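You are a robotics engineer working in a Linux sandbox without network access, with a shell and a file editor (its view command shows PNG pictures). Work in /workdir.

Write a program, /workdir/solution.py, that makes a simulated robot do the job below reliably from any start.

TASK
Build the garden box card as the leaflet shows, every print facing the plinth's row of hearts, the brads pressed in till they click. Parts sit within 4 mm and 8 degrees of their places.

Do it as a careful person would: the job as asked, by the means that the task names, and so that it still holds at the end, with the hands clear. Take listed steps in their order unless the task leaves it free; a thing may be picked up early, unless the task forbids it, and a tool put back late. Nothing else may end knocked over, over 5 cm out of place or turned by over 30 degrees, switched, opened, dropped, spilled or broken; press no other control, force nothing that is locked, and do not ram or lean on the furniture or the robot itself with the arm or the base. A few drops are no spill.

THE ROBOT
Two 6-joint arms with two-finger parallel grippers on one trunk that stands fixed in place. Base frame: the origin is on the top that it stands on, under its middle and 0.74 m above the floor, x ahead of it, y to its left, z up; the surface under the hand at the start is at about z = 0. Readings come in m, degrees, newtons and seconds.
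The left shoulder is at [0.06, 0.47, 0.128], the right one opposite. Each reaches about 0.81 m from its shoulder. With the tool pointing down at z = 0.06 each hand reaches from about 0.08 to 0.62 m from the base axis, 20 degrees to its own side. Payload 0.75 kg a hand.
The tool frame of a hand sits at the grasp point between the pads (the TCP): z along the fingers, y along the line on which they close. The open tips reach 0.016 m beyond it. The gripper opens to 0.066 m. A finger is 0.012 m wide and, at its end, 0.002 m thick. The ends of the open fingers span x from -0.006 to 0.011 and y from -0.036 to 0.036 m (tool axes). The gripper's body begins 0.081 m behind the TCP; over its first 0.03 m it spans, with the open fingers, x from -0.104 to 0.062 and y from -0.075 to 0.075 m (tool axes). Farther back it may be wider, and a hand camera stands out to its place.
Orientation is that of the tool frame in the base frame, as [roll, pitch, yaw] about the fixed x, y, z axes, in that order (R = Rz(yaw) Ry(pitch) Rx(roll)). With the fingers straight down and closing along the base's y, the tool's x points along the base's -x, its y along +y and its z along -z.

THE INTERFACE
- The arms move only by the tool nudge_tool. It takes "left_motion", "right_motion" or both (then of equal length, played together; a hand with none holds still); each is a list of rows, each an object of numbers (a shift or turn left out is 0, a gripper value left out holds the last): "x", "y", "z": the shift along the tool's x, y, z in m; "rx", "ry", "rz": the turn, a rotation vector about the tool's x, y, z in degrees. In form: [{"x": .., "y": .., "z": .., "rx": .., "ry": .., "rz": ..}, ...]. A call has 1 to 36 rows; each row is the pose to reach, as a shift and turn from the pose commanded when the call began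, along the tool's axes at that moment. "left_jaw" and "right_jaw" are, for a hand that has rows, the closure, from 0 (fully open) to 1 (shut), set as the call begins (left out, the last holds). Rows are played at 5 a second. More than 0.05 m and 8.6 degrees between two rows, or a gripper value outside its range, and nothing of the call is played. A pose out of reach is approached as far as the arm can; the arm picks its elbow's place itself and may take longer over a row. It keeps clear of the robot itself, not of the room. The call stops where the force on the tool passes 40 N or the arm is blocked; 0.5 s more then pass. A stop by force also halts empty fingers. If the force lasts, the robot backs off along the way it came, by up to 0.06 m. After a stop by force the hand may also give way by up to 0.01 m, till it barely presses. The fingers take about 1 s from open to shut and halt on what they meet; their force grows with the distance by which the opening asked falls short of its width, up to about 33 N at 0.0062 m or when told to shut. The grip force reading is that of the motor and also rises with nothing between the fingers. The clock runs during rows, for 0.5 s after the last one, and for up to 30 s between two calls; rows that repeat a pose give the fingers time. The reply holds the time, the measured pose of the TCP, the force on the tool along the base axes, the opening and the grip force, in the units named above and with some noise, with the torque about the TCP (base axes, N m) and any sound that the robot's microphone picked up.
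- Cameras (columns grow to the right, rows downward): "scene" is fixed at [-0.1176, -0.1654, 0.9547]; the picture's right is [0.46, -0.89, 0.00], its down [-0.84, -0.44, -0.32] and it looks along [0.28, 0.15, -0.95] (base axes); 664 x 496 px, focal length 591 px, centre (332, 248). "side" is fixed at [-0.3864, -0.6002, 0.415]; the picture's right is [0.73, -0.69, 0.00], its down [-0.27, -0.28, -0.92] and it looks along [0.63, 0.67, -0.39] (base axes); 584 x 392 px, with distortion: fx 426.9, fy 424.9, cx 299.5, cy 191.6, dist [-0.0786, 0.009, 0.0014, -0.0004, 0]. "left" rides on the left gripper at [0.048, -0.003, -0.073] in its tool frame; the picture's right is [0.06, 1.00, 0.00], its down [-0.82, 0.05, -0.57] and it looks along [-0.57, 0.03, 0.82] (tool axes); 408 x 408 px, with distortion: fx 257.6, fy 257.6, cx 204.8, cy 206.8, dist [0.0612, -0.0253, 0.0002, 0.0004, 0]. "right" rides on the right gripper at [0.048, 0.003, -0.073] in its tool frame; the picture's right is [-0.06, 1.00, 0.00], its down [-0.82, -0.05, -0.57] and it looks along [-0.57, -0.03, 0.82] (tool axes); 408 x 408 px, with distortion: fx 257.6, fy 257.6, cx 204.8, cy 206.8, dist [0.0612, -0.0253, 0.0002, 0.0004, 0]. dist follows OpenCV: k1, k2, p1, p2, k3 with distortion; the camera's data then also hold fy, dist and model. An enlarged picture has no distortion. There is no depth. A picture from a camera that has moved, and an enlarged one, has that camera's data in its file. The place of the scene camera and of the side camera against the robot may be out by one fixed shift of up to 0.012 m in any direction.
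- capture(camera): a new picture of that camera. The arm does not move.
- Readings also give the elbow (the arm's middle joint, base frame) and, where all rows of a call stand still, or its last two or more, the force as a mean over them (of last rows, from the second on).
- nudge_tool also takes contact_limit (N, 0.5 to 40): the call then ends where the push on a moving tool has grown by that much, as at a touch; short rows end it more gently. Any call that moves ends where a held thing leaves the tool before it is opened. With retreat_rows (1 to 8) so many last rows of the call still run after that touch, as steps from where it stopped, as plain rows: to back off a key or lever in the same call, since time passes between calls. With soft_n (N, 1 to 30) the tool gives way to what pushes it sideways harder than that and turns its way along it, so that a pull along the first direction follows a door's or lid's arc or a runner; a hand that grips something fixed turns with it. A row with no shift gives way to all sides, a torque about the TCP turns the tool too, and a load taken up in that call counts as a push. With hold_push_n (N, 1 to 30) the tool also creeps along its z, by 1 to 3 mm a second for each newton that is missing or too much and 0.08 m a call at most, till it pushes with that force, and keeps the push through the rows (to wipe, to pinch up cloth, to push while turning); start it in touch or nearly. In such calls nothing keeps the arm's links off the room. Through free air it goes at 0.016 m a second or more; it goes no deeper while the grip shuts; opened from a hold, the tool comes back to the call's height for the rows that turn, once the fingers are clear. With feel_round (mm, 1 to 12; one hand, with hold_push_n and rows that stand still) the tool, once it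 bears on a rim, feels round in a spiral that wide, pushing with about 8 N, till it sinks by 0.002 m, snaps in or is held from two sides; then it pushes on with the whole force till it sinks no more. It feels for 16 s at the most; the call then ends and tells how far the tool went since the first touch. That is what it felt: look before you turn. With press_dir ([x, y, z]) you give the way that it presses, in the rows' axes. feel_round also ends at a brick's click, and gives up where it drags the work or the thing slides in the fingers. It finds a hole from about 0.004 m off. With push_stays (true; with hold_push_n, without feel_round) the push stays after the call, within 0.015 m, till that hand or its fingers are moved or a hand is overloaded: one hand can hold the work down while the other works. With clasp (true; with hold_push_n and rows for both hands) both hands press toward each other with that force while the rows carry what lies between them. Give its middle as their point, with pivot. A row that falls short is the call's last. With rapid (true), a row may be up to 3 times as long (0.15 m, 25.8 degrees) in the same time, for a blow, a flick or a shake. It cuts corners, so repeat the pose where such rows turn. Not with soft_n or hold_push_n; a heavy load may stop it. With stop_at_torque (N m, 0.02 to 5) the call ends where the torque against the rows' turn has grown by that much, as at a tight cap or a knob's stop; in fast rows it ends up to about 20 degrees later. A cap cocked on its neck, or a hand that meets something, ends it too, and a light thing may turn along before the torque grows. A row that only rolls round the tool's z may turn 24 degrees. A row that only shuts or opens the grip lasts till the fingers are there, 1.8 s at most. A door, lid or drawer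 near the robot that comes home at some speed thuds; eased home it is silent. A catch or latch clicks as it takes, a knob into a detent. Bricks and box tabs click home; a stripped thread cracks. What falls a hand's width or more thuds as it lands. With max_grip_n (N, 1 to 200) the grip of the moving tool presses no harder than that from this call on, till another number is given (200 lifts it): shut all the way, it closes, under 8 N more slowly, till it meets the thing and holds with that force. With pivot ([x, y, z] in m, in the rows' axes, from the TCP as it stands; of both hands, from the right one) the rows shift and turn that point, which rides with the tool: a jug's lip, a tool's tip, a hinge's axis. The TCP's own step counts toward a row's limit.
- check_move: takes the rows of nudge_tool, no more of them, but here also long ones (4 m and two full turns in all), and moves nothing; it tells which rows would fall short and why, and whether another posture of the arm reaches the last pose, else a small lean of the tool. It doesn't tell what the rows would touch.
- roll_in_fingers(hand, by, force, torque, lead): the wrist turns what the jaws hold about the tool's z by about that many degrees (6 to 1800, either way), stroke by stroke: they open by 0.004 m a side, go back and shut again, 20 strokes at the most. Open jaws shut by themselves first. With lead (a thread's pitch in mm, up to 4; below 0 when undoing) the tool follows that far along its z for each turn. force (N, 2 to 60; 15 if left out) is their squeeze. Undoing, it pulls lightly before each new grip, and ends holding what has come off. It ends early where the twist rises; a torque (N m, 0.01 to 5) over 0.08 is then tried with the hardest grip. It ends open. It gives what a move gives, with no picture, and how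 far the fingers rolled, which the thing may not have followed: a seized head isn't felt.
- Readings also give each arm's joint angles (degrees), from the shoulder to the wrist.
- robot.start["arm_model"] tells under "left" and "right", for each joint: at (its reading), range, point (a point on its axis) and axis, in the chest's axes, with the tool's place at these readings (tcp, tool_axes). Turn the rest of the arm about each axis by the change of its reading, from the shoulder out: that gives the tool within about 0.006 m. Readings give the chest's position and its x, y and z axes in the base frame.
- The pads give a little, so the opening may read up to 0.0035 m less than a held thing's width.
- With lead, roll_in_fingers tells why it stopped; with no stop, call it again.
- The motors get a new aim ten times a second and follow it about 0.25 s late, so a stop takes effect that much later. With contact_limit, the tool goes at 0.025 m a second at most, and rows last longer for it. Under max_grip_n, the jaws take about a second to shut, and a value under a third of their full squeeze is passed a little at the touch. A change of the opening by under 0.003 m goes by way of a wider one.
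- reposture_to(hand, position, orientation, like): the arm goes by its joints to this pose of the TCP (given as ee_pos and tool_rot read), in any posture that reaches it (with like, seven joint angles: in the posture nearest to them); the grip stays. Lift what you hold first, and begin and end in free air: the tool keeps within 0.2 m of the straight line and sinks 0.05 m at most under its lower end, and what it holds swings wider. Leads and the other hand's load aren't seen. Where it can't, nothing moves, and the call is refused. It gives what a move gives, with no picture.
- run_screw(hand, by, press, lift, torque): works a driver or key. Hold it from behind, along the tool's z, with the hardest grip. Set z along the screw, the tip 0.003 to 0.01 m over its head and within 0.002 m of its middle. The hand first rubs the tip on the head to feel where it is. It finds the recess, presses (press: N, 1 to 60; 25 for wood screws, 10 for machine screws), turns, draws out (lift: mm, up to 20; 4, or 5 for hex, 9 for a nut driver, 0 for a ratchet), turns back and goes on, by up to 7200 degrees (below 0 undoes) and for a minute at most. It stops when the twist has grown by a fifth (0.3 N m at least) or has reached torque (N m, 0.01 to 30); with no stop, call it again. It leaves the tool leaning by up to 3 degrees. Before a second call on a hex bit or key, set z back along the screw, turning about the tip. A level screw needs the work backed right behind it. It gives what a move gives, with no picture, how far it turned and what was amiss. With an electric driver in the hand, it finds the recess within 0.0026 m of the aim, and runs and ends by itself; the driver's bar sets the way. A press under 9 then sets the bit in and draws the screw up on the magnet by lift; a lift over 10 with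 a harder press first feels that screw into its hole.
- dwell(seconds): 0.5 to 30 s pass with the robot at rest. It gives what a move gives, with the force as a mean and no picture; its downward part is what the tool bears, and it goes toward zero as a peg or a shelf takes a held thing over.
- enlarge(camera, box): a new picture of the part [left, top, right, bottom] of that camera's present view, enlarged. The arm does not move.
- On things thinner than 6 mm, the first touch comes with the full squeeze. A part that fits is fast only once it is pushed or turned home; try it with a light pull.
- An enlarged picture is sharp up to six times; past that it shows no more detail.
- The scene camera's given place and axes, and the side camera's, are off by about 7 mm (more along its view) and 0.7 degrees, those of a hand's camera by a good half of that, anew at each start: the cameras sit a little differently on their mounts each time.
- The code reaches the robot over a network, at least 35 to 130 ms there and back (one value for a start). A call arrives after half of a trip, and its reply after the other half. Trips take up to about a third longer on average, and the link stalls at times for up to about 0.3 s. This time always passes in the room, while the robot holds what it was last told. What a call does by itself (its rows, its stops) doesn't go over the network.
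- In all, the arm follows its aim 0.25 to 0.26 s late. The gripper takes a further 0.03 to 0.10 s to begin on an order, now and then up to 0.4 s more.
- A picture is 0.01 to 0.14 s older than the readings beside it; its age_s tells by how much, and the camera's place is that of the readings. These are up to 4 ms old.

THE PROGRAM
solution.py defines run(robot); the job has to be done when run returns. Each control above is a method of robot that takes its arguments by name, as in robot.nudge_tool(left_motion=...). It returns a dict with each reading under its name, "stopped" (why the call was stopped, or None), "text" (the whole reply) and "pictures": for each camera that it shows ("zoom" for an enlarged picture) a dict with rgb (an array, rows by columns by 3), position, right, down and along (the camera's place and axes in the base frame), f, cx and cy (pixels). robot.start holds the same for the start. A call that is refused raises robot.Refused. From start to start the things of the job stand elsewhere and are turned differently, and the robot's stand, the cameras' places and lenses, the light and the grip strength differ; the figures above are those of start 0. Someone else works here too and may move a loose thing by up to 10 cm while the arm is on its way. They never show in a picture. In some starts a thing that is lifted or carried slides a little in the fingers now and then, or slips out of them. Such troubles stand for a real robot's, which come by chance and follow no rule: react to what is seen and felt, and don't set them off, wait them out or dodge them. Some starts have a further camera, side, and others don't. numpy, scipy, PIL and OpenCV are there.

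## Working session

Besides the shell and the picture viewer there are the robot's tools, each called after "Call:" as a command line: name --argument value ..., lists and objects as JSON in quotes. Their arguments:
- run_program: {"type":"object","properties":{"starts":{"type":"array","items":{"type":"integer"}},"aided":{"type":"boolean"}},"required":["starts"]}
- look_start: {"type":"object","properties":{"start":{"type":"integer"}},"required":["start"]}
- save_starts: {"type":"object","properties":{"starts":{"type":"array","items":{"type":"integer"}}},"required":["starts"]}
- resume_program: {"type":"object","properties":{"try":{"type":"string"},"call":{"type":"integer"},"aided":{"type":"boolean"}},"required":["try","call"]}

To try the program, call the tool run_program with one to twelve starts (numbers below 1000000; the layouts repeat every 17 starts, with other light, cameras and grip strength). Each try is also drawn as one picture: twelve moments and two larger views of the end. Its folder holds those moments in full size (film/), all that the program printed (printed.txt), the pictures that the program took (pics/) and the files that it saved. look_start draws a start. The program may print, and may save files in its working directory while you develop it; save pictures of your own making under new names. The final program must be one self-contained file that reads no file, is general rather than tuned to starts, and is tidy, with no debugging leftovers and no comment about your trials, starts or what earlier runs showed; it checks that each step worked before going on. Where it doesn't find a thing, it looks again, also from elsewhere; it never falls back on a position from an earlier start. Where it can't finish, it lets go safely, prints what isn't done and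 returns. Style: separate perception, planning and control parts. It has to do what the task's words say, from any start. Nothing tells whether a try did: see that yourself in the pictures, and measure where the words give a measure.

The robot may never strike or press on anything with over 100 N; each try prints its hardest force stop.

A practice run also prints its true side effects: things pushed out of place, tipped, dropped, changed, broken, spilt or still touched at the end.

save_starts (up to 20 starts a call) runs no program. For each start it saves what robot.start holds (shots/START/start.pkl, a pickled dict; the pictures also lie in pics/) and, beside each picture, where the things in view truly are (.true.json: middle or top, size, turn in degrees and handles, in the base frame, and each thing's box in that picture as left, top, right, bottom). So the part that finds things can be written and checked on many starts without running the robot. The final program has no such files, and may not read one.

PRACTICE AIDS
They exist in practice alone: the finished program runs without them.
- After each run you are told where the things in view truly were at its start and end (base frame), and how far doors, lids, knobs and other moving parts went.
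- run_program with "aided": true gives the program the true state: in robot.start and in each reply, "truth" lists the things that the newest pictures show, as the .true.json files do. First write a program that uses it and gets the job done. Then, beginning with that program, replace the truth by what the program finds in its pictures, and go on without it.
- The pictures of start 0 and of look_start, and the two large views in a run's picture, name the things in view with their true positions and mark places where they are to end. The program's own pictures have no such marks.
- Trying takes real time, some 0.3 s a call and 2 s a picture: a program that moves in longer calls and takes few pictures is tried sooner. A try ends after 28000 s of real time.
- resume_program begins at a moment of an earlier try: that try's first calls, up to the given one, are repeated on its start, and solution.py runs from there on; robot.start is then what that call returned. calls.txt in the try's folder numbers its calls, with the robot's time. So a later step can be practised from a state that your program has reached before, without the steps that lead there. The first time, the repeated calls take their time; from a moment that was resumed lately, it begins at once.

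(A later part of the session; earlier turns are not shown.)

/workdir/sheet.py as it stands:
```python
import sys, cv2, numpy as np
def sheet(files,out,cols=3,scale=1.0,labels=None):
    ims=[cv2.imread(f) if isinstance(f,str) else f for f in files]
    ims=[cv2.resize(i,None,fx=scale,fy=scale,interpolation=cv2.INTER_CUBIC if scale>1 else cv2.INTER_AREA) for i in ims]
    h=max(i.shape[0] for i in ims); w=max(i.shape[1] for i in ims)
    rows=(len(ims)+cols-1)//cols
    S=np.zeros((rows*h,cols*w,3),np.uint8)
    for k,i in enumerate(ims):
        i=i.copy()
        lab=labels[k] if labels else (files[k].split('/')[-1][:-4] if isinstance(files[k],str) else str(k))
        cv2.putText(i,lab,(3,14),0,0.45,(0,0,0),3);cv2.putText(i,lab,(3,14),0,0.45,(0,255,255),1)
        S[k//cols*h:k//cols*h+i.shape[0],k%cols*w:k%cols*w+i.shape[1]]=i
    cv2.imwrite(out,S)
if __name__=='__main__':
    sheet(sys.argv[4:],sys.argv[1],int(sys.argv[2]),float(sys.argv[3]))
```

View /workdir/v/a.png

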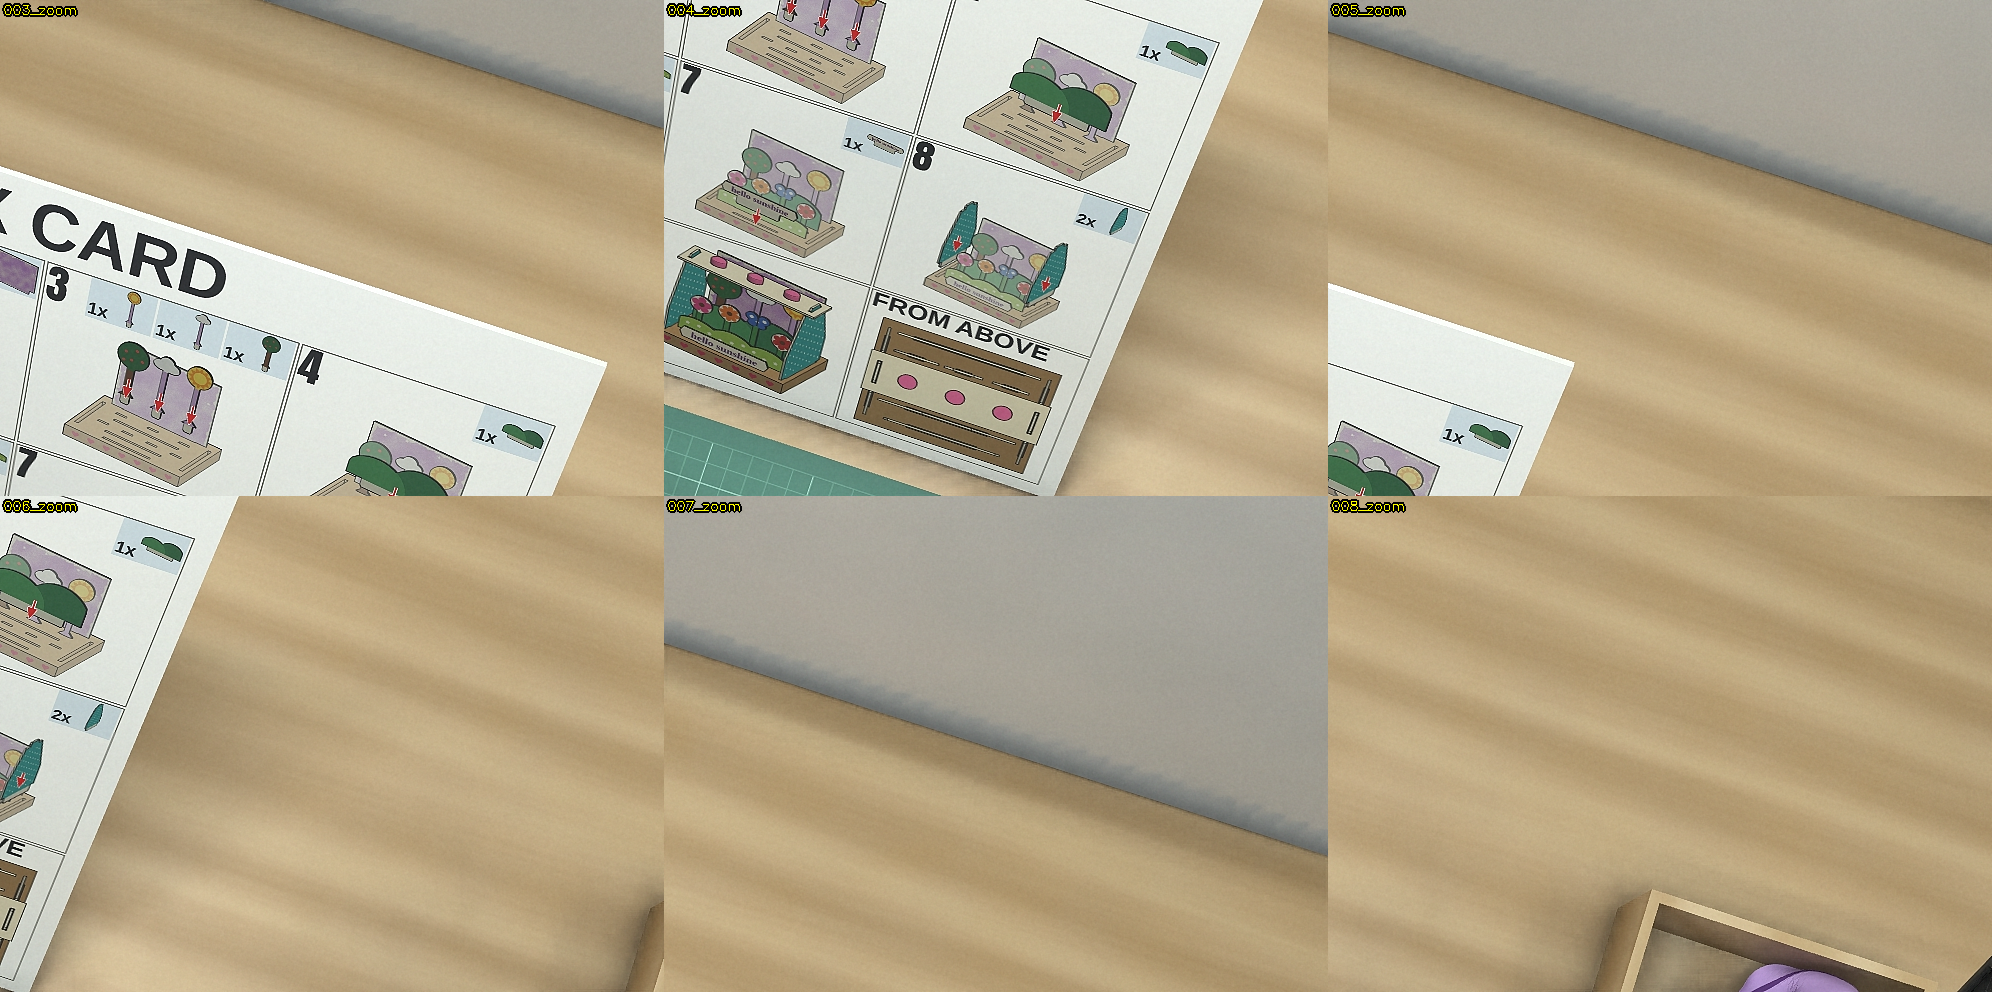

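View /workdir/runs/002_start2/film.png

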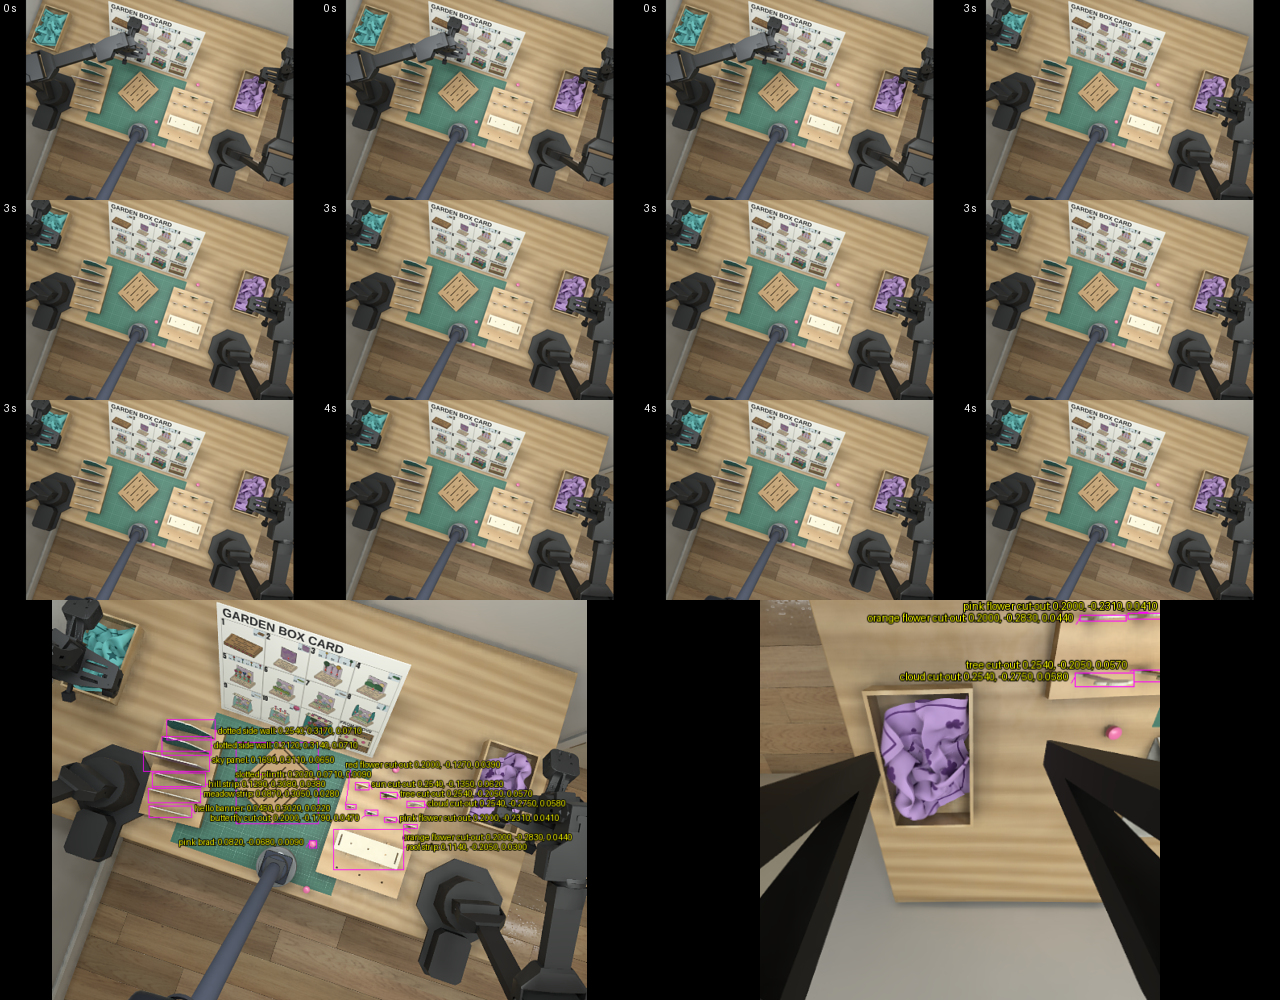

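```bash
cd /workdir; cat > lib0.py <<'E'
import numpy as np, cv2, pickle
from scipy.spatial.transform import Rotation as Ro
def pose(r,h): return np.array(r[h+'_ee_pos']), Ro.from_euler('xyz',r[h+'_tool_rot'],degrees=True)
DOWN=Ro.from_euler('xyz',[180,0,180],degrees=True)
def ori(yaw=0,pitch=0,roll=0): return Ro.from_euler('z',yaw,degrees=True)*DOWN*Ro.from_euler('yx',[pitch,roll],degrees=True)
class Arm:
    def __init__(s,robot,h):
        s.robot=robot;s.h=h;s.r=robot.start;s.p,s.R=pose(s.r,h)
    def go(s,p,R=None,step=0.04,hold=0,**kw):
        R=s.R if R is None else R
        d=s.R.inv().apply(np.array(p)-s.p); w=(s.R.inv()*R).as_rotvec(degrees=True)
        n=int(max(1,np.ceil(np.linalg.norm(d)/step),np.ceil(np.linalg.norm(w)/8)))
        rows=[dict(zip(['x','y','z','rx','ry','rz'],(np.r_[d,w]*(k+1)/n).tolist())) for k in range(n)]
        rows+=[rows[-1]]*hold
        if 'jaw' in kw: kw[s.h+'_jaw']=kw.pop('jaw')
        s.r=s.robot.nudge_tool(**{s.h+'_motion':rows},**kw)
        s.p=np.array(p,float);s.R=R
        q,Q=pose(s.r,s.h)
        print(s.h,'t',s.r['time_s'],'cmd',np.round(p,4),'err',np.round((q-s.p)*1e3,1),np.round((Q*R.inv()).as_rotvec(degrees=True),1),'F',s.r[s.h+'_force'],'gap',s.r[s.h+'_finger_gap'],s.r['stopped'])
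        return s.r
def proj(c,P):
    d=np.array(P)-c['position']; z=d@c['along']
    return np.array([c['cx']+c['f']*(d@c['right'])/z,c['cy']+c['f']*(d@c['down'])/z])
def zoom(robot,cam,c,P,half):
    H,W=c['rgb'].shape[:2]
    u,v=proj(c,P); hw=half*W/H
    u=np.clip(u,hw,W-hw);v=np.clip(v,half,H-half)
    return robot.enlarge(camera=cam,box=[float(u-hw),float(v-half),float(u+hw),float(v+half)])['pictures']['zoom']
E
cat > body.py <<'E'
def run(robot):
    L=Arm(robot,'left');Rr=Arm(robot,'right')
    T={t['name']:t for t in robot.start['truth']}
    Rr.go([0.25,-0.42,0.30],ori())
    L.go([0.24,0.06,0.22],ori(0,-10))
    L.go([0.28,0.06,0.24],ori(0,0))
    robot.capture(camera='left')
    for y in (60,160,260):
        for x in (60,140,220):
            robot.enlarge(camera='left',box=[x,y,x+130,y+130])
    L.go([0.25,0.42,0.30],ori())
    c=robot.capture(camera='scene')['pictures']['scene']
    for x in (215,280,345):
        for y in (20,85,135):
            robot.enlarge(camera='scene',box=[x-20,y-10,x+90,y+72])
    s=robot.capture(camera='side')['pictures']['side']
    for n in ('slotted plinth','sky panel','meadow strip','tree cut-out','roof strip','pink brad'):
        zoom(robot,'scene',c,T[n]['centre'],60)
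        zoom(robot,'side',s,T[n]['centre'],45)
E
cat lib0.py body.py > solution.py
```

```text
(no output)
```

Call:
run_program --starts '[2]' --aided true

```text
start 2: the program ran to its end; ended at 11 s after 37 calls; force stops 0; side effects: none; picture: runs/003_start2/film.png
truly, at the start (base frame, m): slotted plinth middle [0.202, 0.071, 0.009], turned -27.0 degrees; sky panel middle [0.169, 0.311, 0.065], turned -86.0 degrees; tree cut-out middle [0.254, -0.205, 0.057], turned -90.0 degrees; cloud cut-out middle [0.254, -0.275, 0.058], turned -90.0 degrees; sun cut-out middle [0.254, -0.135, 0.062], turned -90.0 degrees; hill strip middle [0.129, 0.308, 0.038], turned -86.0 degrees; pink flower cut-out middle [0.2, -0.231, 0.041], turned -90.0 degrees; orange flower cut-out middle [0.2, -0.283, 0.044], turned -90.0 degrees; butterfly cut-out middle [0.2, -0.179, 0.047], turned -90.0 degrees; red flower cut-out middle [0.2, -0.127, 0.039], turned -90.0 degrees; meadow strip middle [0.087, 0.305, 0.028], turned -86.0 degrees; hello banner middle [0.045, 0.302, 0.022], turned -86.0 degrees; dotted side wall middle [0.212, 0.314, 0.071], turned -86.0 degrees; dotted side wall middle [0.254, 0.317, 0.071], turned -86.0 degrees; roof strip middle [0.114, -0.205, 0.03], turned -90.0 degrees; pink brad middle [0.082, -0.068, 0.009], turned 167.0 degrees
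truly, at the end (base frame, m): slotted plinth middle [0.202, 0.071, 0.009], turned -27.0 degrees; sky panel middle [0.169, 0.311, 0.065], turned -86.0 degrees; tree cut-out middle [0.254, -0.205, 0.057], turned -90.0 degrees; cloud cut-out middle [0.254, -0.275, 0.058], turned -90.0 degrees; sun cut-out middle [0.254, -0.135, 0.062], turned -90.0 degrees; hill strip middle [0.129, 0.308, 0.038], turned -86.0 degrees; pink flower cut-out middle [0.2, -0.231, 0.041], turned -90.0 degrees; orange flower cut-out middle [0.2, -0.283, 0.044], turned -90.0 degrees; butterfly cut-out middle [0.2, -0.179, 0.047], turned -90.0 degrees; red flower cut-out middle [0.2, -0.127, 0.039], turned -90.0 degrees; meadow strip middle [0.087, 0.305, 0.028], turned -86.0 degrees; hello banner middle [0.045, 0.302, 0.022], turned -86.0 degrees; dotted side wall middle [0.212, 0.314, 0.071], turned -86.0 degrees; dotted side wall middle [0.254, 0.317, 0.071], turned -86.0 degrees; roof strip middle [0.114, -0.205, 0.03], turned -90.0 degrees; pink brad middle [0.082, -0.068, 0.009], turned 167.0 degrees
right t 1.6 cmd [ 0.25 -0.42  0.3 ] err [ 0.  -3.8  0.4] [-0.1  0.  -0.1] F [1.4, 0.8, -0.2] gap 0.066 None
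left t 2.8 cmd [0.24 0.06 0.22] err [-2.7  1.8  1.7] [ 0.2  0.2 -0.5] F [-1.5, 4.0, -1.6] gap 0.066 None
left t 3.9 cmd [0.28 0.06 0.24] err [0.  1.9 2.6] [ 0.2 -0.7  0.2] F [-2.5, 4.7, -3.0] gap 0.066 None
left t 7.7 cmd [0.25 0.42 0.3 ] err [3.5 2.2 0. ] [-0.4 -0.5 -0. ] F [3.3, -1.1, 2.4] gap 0.066 None
```

```bash
cd /workdir; ls runs/003_start2/pics/*.png | xargs -n1 basename | tr '\n' ' '; R=runs/003_start2/pics; python3 sheet.py v/a.png 3 1 $R/01[6-9]_zoom.png $R/02[0-4]_zoom.png;  python3 sheet.py v/b.png 3 1 $R/02[6-9]_zoom.png $R/03*_zoom.png
```

```text
000_left.png 000_right.png 000_scene.png 000_side.png 004_left.png 005_zoom.png 006_zoom.png 007_zoom.png 008_zoom.png 009_zoom.png 010_zoom.png 011_zoom.png 012_zoom.png 013_zoom.png 016_scene.png 017_zoom.png 018_zoom.png 019_zoom.png 020_zoom.png 021_zoom.png 022_zoom.png 023_zoom.png 024_zoom.png 025_zoom.png 026_side.png 027_zoom.png 028_zoom.png 029_zoom.png 030_zoom.png 031_zoom.png 032_zoom.png 033_zoom.png 034_zoom.png 035_zoom.png 036_zoom.png 037_zoom.png 038_zoom.png 
```

View /workdir/v/a.png

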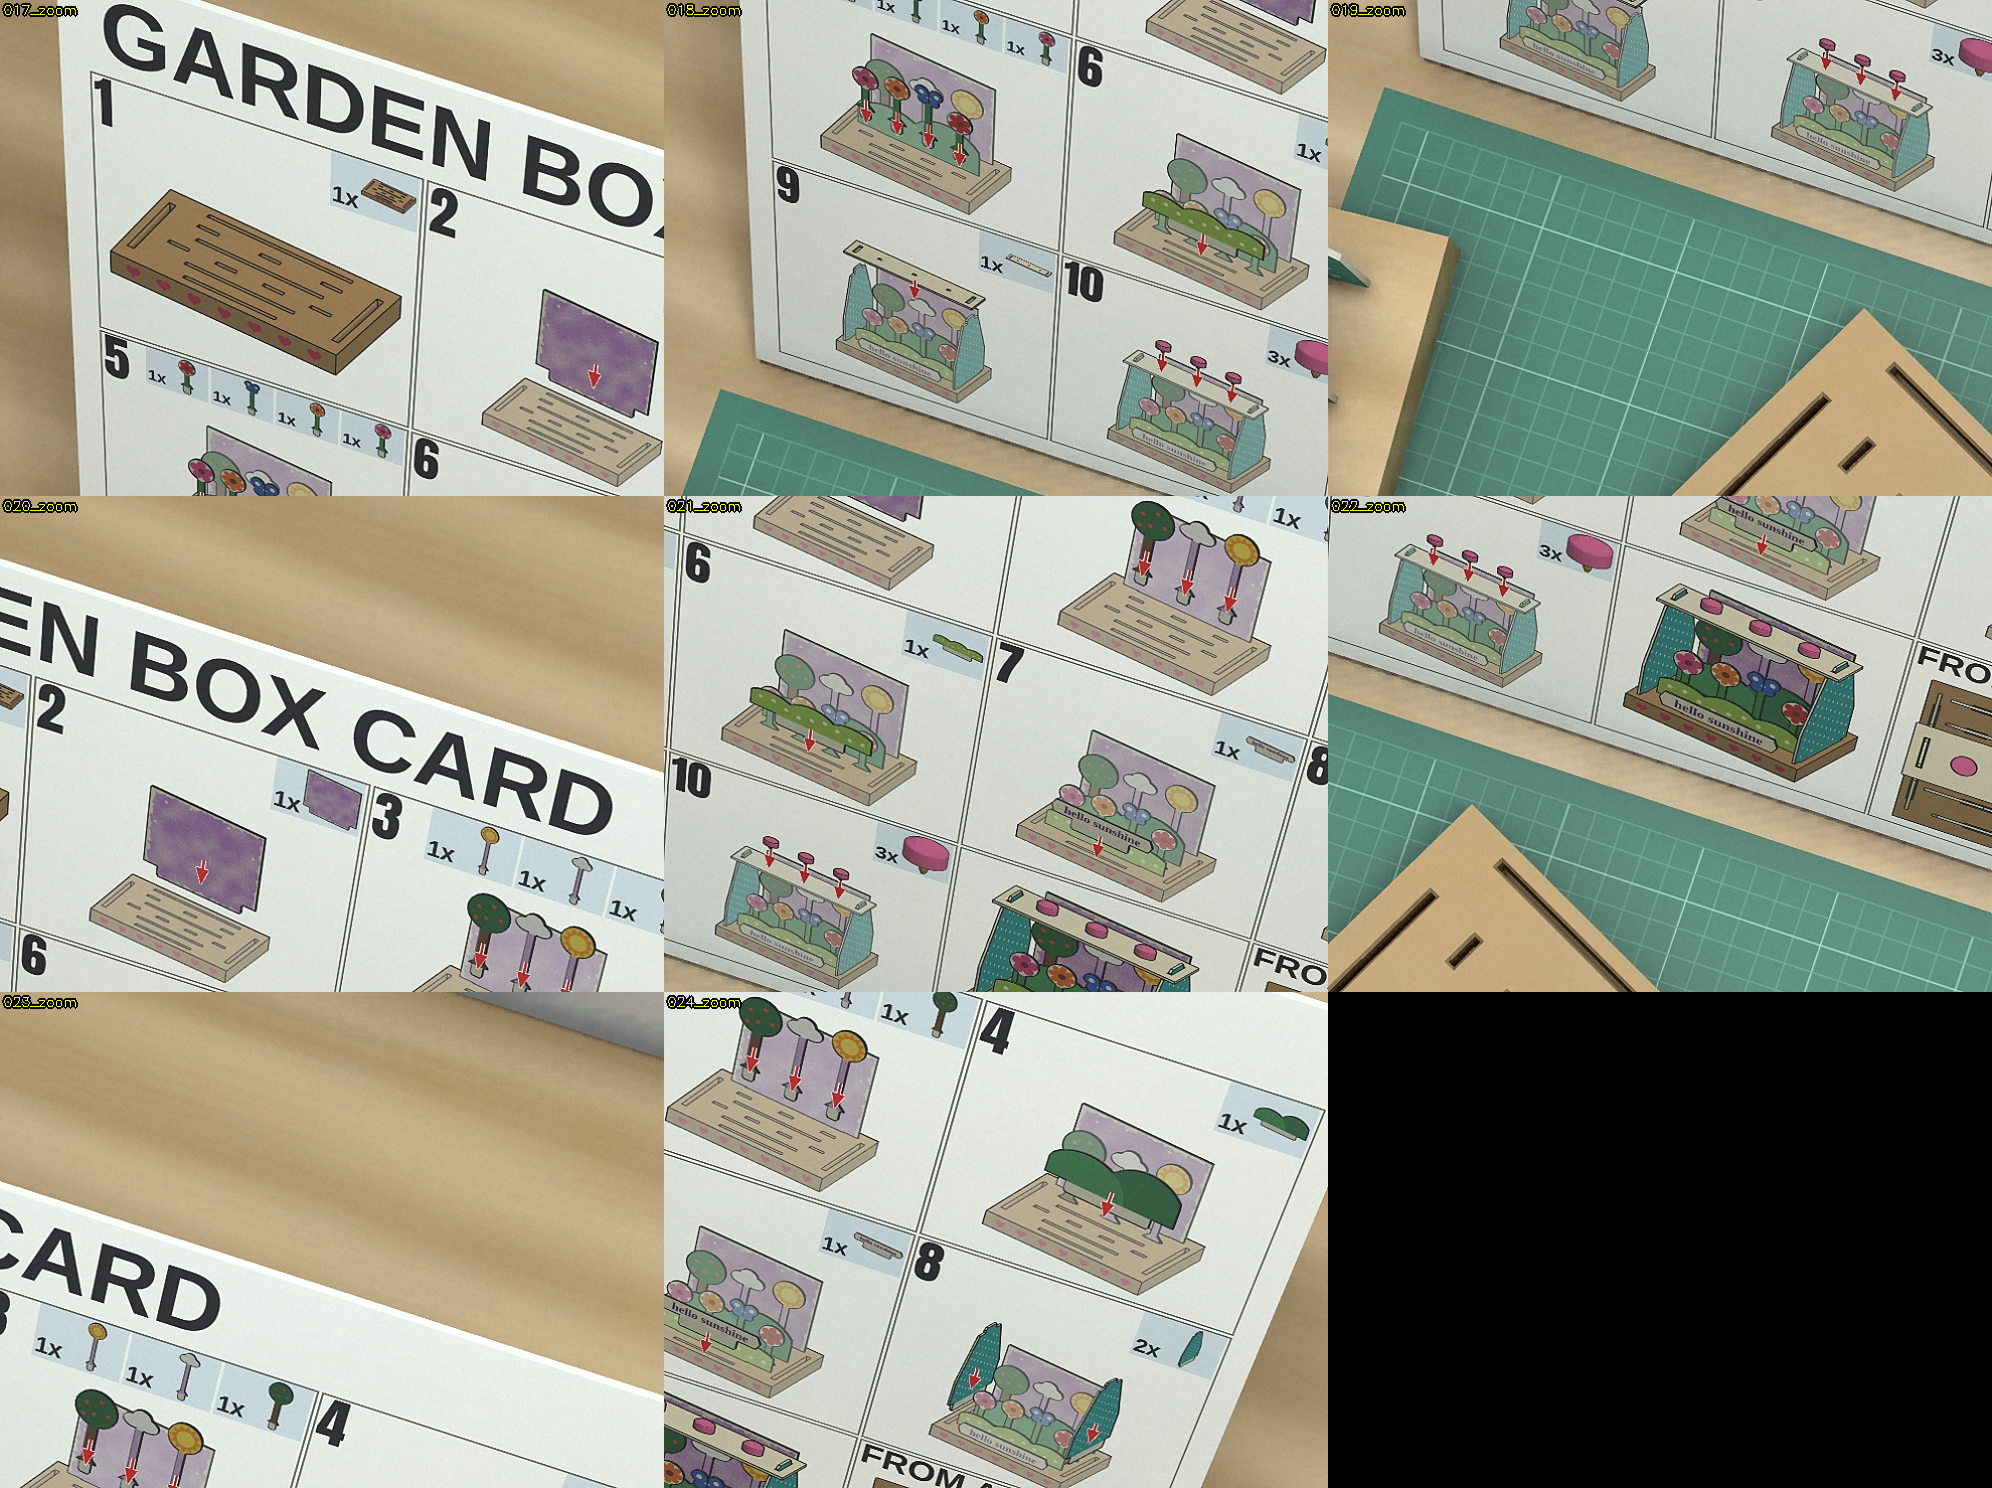

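View /workdir/v/b.png

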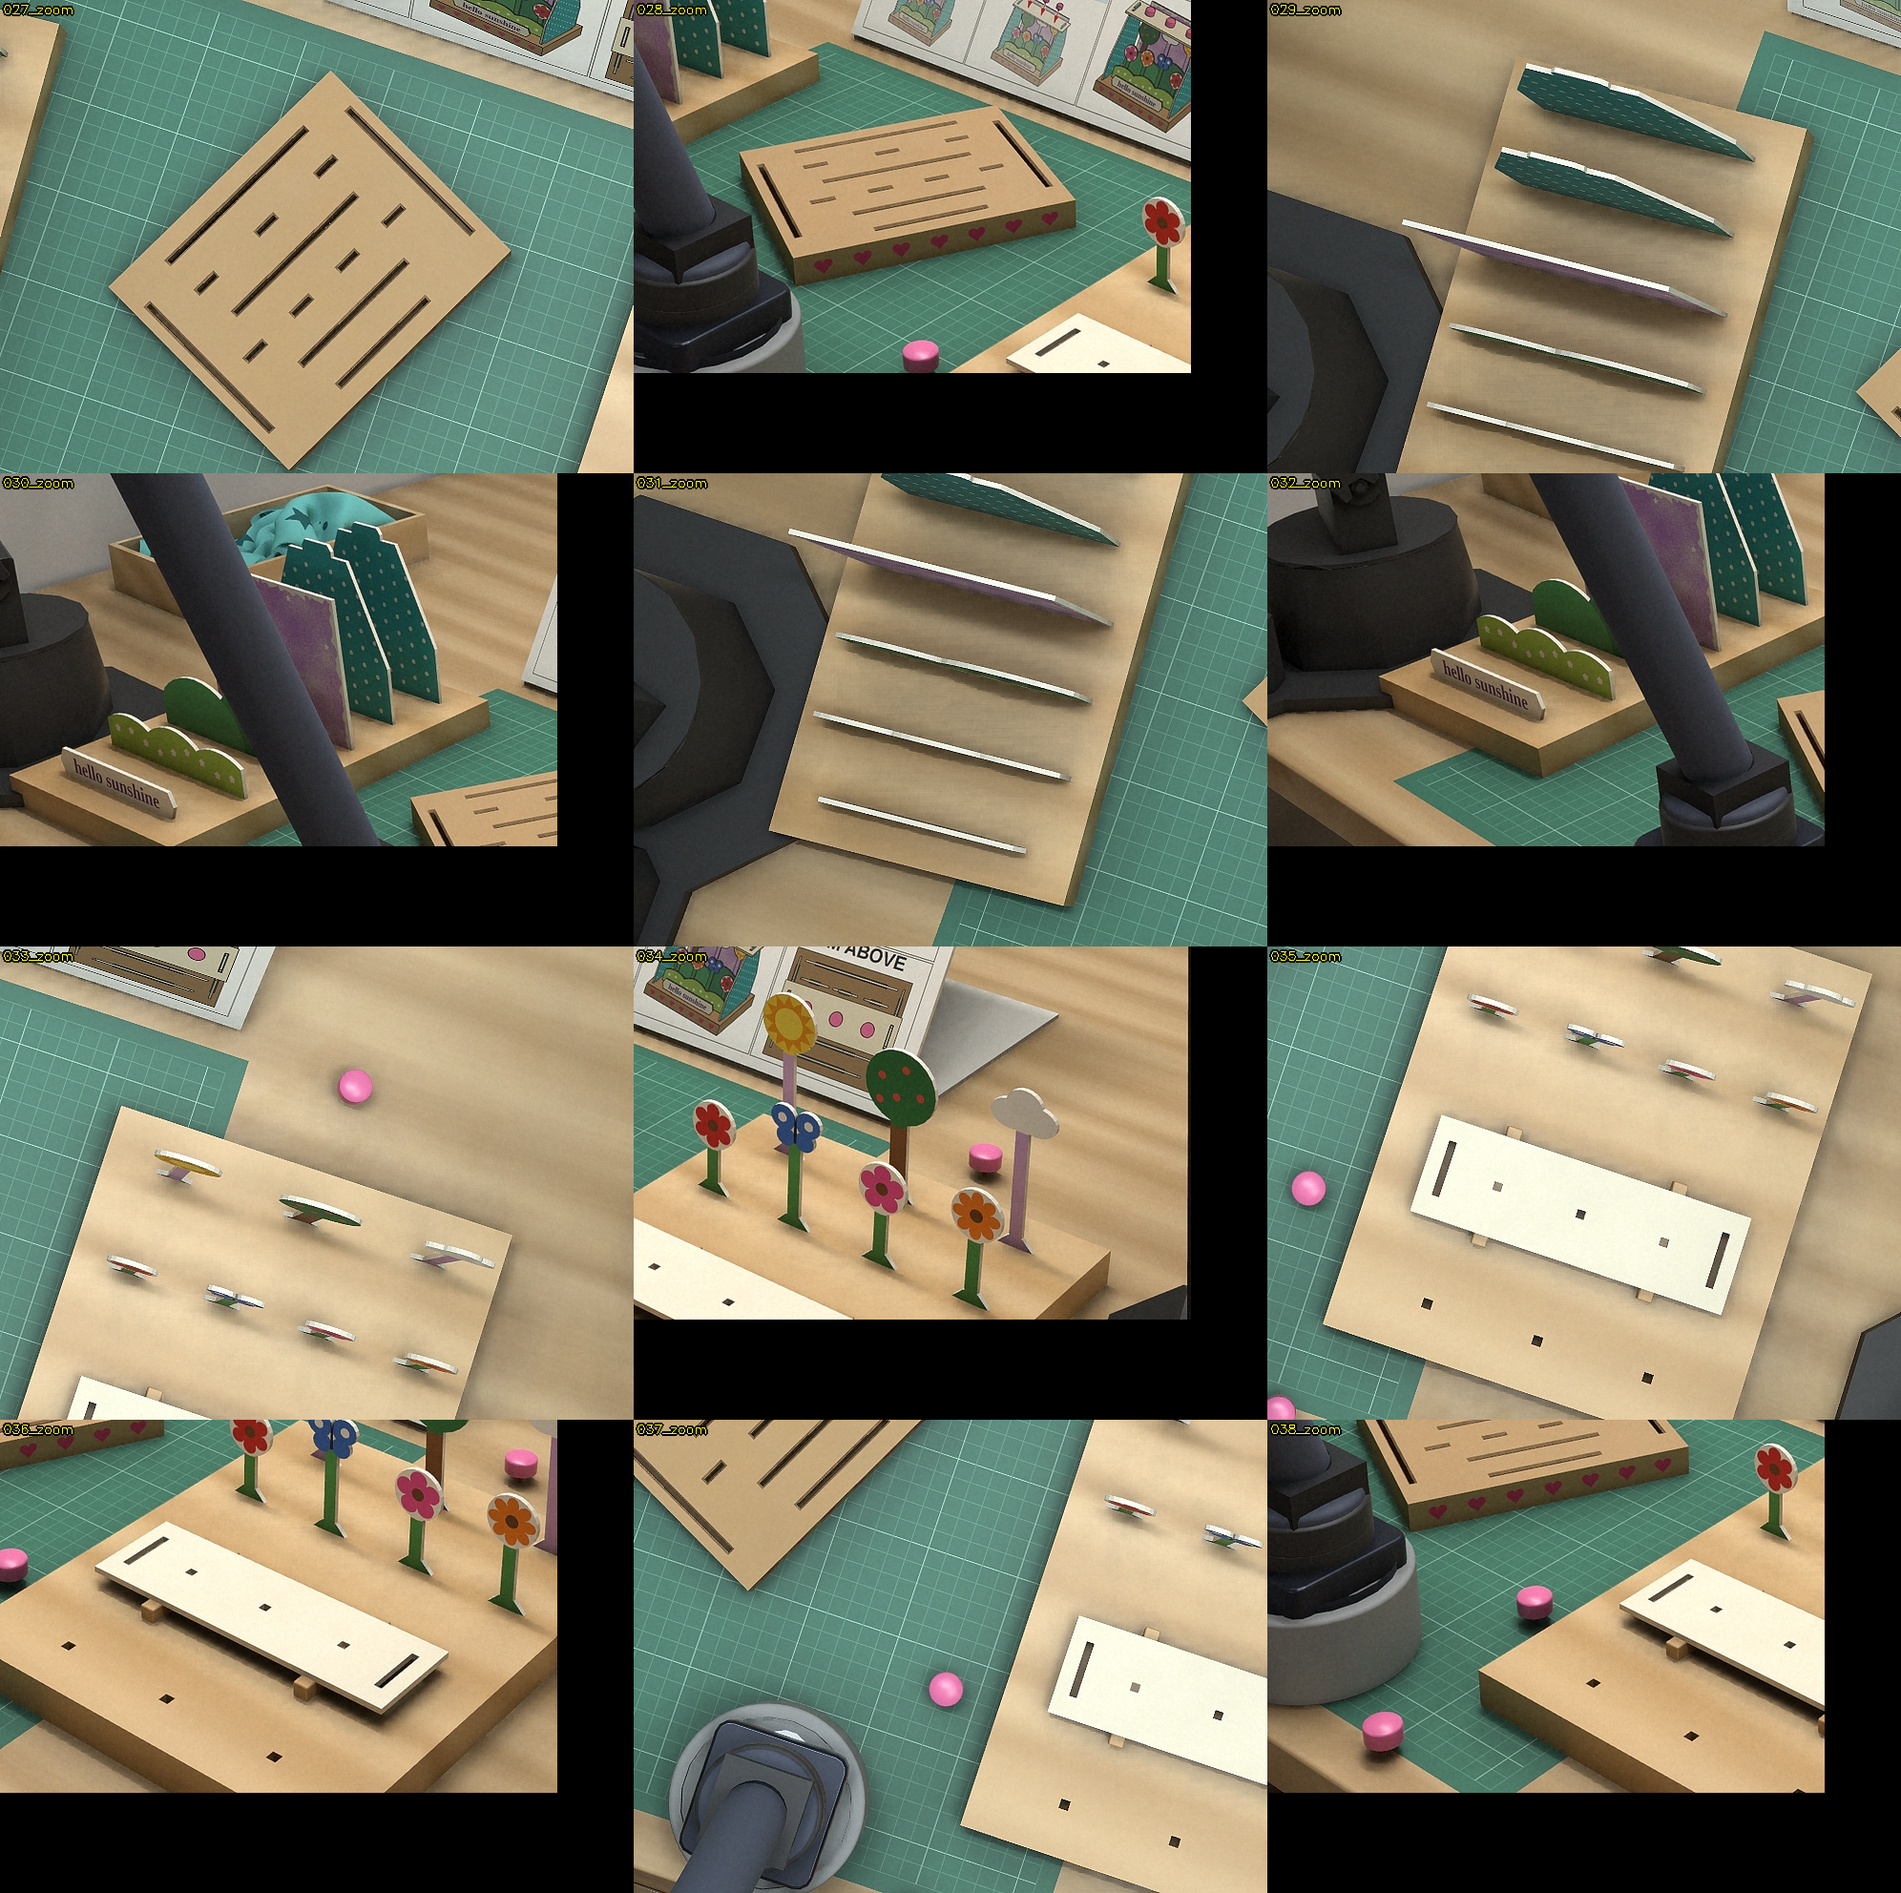

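```bash
cd /workdir; cat >> lib0.py <<'E'
CAMP=np.array([0.048,0,-0.073]); CAMA=np.array([-0.57,0,0.82])/np.hypot(.57,.82); CAMD=np.array([-0.82,0,-0.57])/np.hypot(.57,.82)
def look(eye,target,flip=False):
    # tool pose with the camera at eye, looking at target; the picture is upside down unless flip
    a=np.array(target,float)-eye; a/=np.linalg.norm(a)
    d=np.array([0,0,1.])-a*a[2]; d/=np.linalg.norm(d)
    if flip: d=-d
    M=np.c_[np.cross(d,a),d,a]@np.c_[np.cross(CAMD,CAMA),CAMD,CAMA].T
    return np.array(eye)-M@CAMP, Ro.from_matrix(M)
E
cat > body.py <<'E'
def run(robot):
    L=Arm(robot,'left');Rr=Arm(robot,'right')
    T={t['name']:t for t in robot.start['truth']}
    Rr.go([0.25,-0.30,0.25],ori(45))
    L.go([0.22,0.10,0.20],ori(0,0))
    Rr.go(*look([0.22,-0.17,0.30],[0.22,0.10,0.24]))
    for yaw in (0,90):
        L.go([0.22,0.10,0.20],ori(yaw,0))
        for jaw in (0,0.75,1):
            L.go(L.p,jaw=jaw,hold=6)
            robot.enlarge(camera='right',box=[104,104,304,304])
            robot.capture(camera='left')
    robot.capture(camera='right')
    s=robot.capture(camera='side')['pictures']['side']
    zoom(robot,'side',s,[0.22,0.10,0.26],70)
    zoom(robot,'side',s,Rr.p,70)
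E
cat lib0.py body.py > solution.py
```

```text
(no output)
```

Call:
run_program --starts '[2]' --aided true

```text
start 2: the program ran to its end; ended at 26 s after 27 calls; force stops 0; side effects: none; picture: runs/004_start2/film.png
truly, at the start (base frame, m): slotted plinth middle [0.202, 0.071, 0.009], turned -27.0 degrees; sky panel middle [0.169, 0.311, 0.065], turned -86.0 degrees; tree cut-out middle [0.254, -0.205, 0.057], turned -90.0 degrees; cloud cut-out middle [0.254, -0.275, 0.058], turned -90.0 degrees; sun cut-out middle [0.254, -0.135, 0.062], turned -90.0 degrees; hill strip middle [0.129, 0.308, 0.038], turned -86.0 degrees; pink flower cut-out middle [0.2, -0.231, 0.041], turned -90.0 degrees; orange flower cut-out middle [0.2, -0.283, 0.044], turned -90.0 degrees; butterfly cut-out middle [0.2, -0.179, 0.047], turned -90.0 degrees; red flower cut-out middle [0.2, -0.127, 0.039], turned -90.0 degrees; meadow strip middle [0.087, 0.305, 0.028], turned -86.0 degrees; hello banner middle [0.045, 0.302, 0.022], turned -86.0 degrees; dotted side wall middle [0.212, 0.314, 0.071], turned -86.0 degrees; dotted side wall middle [0.254, 0.317, 0.071], turned -86.0 degrees; roof strip middle [0.114, -0.205, 0.03], turned -90.0 degrees; pink brad middle [0.082, -0.068, 0.009], turned 167.0 degrees
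truly, at the end (base frame, m): slotted plinth middle [0.202, 0.071, 0.009], turned -27.0 degrees; sky panel middle [0.169, 0.311, 0.065], turned -86.0 degrees; tree cut-out middle [0.254, -0.205, 0.057], turned -90.0 degrees; cloud cut-out middle [0.254, -0.275, 0.058], turned -90.0 degrees; sun cut-out middle [0.254, -0.135, 0.062], turned -90.0 degrees; hill strip middle [0.129, 0.308, 0.038], turned -86.0 degrees; pink flower cut-out middle [0.2, -0.231, 0.041], turned -90.0 degrees; orange flower cut-out middle [0.2, -0.283, 0.044], turned -90.0 degrees; butterfly cut-out middle [0.2, -0.179, 0.047], turned -90.0 degrees; red flower cut-out middle [0.2, -0.127, 0.039], turned -90.0 degrees; meadow strip middle [0.087, 0.305, 0.028], turned -86.0 degrees; hello banner middle [0.045, 0.302, 0.022], turned -86.0 degrees; dotted side wall middle [0.212, 0.314, 0.071], turned -86.0 degrees; dotted side wall middle [0.254, 0.317, 0.071], turned -86.0 degrees; roof strip middle [0.114, -0.205, 0.03], turned -90.0 degrees; pink brad middle [0.082, -0.068, 0.009], turned 167.0 degrees
right t 1.9 cmd [ 0.25 -0.3   0.25] err [-1.2 -0.6 -3.9] [-1.   0.3 -0.1] F [1.0, 1.0, -1.9] gap 0.066 None
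left t 3.1 cmd [0.22 0.1  0.2 ] err [ 0.9 -2.1 -3.7] [ 1.   0.2 -0.4] F [2.1, -4.9, 1.5] gap 0.066 None
right t 5.4 cmd [ 0.22   -0.0852  0.2789] err [ 1.1 -4.8 -6.1] [-1.4 -0.6 -0.2] F [-1.1, -2.9, -1.6] gap 0.066 None
left t 6.2 cmd [0.22 0.1  0.2 ] err [ 0.9 -1.6 -4.1] [ 1.   0.2 -0.3] F [1.4, -4.5, -0.3] gap 0.066 None
left t 8.2 cmd [0.22 0.1  0.2 ] err [ 0.7 -1.7 -4. ] [ 1.   0.2 -0.3] F [2.0, -3.6, 1.8] gap 0.066 None
left t 11.1 cmd [0.22 0.1  0.2 ] err [ 1.2 -0.7 -4.2] [0.8 0.1 0.1] F [1.3, -3.5, -0.2] gap 0.0167 None
left t 13.6 cmd [0.22 0.1  0.2 ] err [ 1.4 -0.5 -4. ] [ 0.8 -0.1  0.1] F [1.4, -4.4, 0.9] gap 0.0 None
left t 16.9 cmd [0.22 0.1  0.2 ] err [ 1.  -0.4 -4.5] [ 0.7 -0.  -0.1] F [2.5, -4.1, 0.9] gap 0.0 None
left t 19.7 cmd [0.22 0.1  0.2 ] err [ 0.8  0.  -4. ] [ 0.8 -0.1 -0.1] F [0.9, -2.4, 0.5] gap 0.066 None
left t 22.6 cmd [0.22 0.1  0.2 ] err [ 0.7 -0.5 -3.8] [ 0.6 -0.1 -0.1] F [1.3, -2.7, 0.8] gap 0.0164 None
left t 25.2 cmd [0.22 0.1  0.2 ] err [ 0.6 -0.4 -3.5] [ 0.6 -0.  -0.1] F [0.8, -1.4, -0.4] gap 0.0 None
```

```bash
cd /workdir; R=runs/004_start2/pics; ls $R/*.png | xargs -n1 basename | tr '\n' ' '; python3 sheet.py v/a.png 4 1 $(ls $R/*.png | grep -v 000_ | grep -v _side)
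```

```text
000_left.png 000_right.png 000_scene.png 000_side.png 007_zoom.png 008_left.png 011_zoom.png 012_left.png 014_zoom.png 015_left.png 019_zoom.png 020_left.png 023_zoom.png 024_left.png 026_zoom.png 027_left.png 028_right.png 029_side.png 030_zoom.png 031_zoom.png 
```

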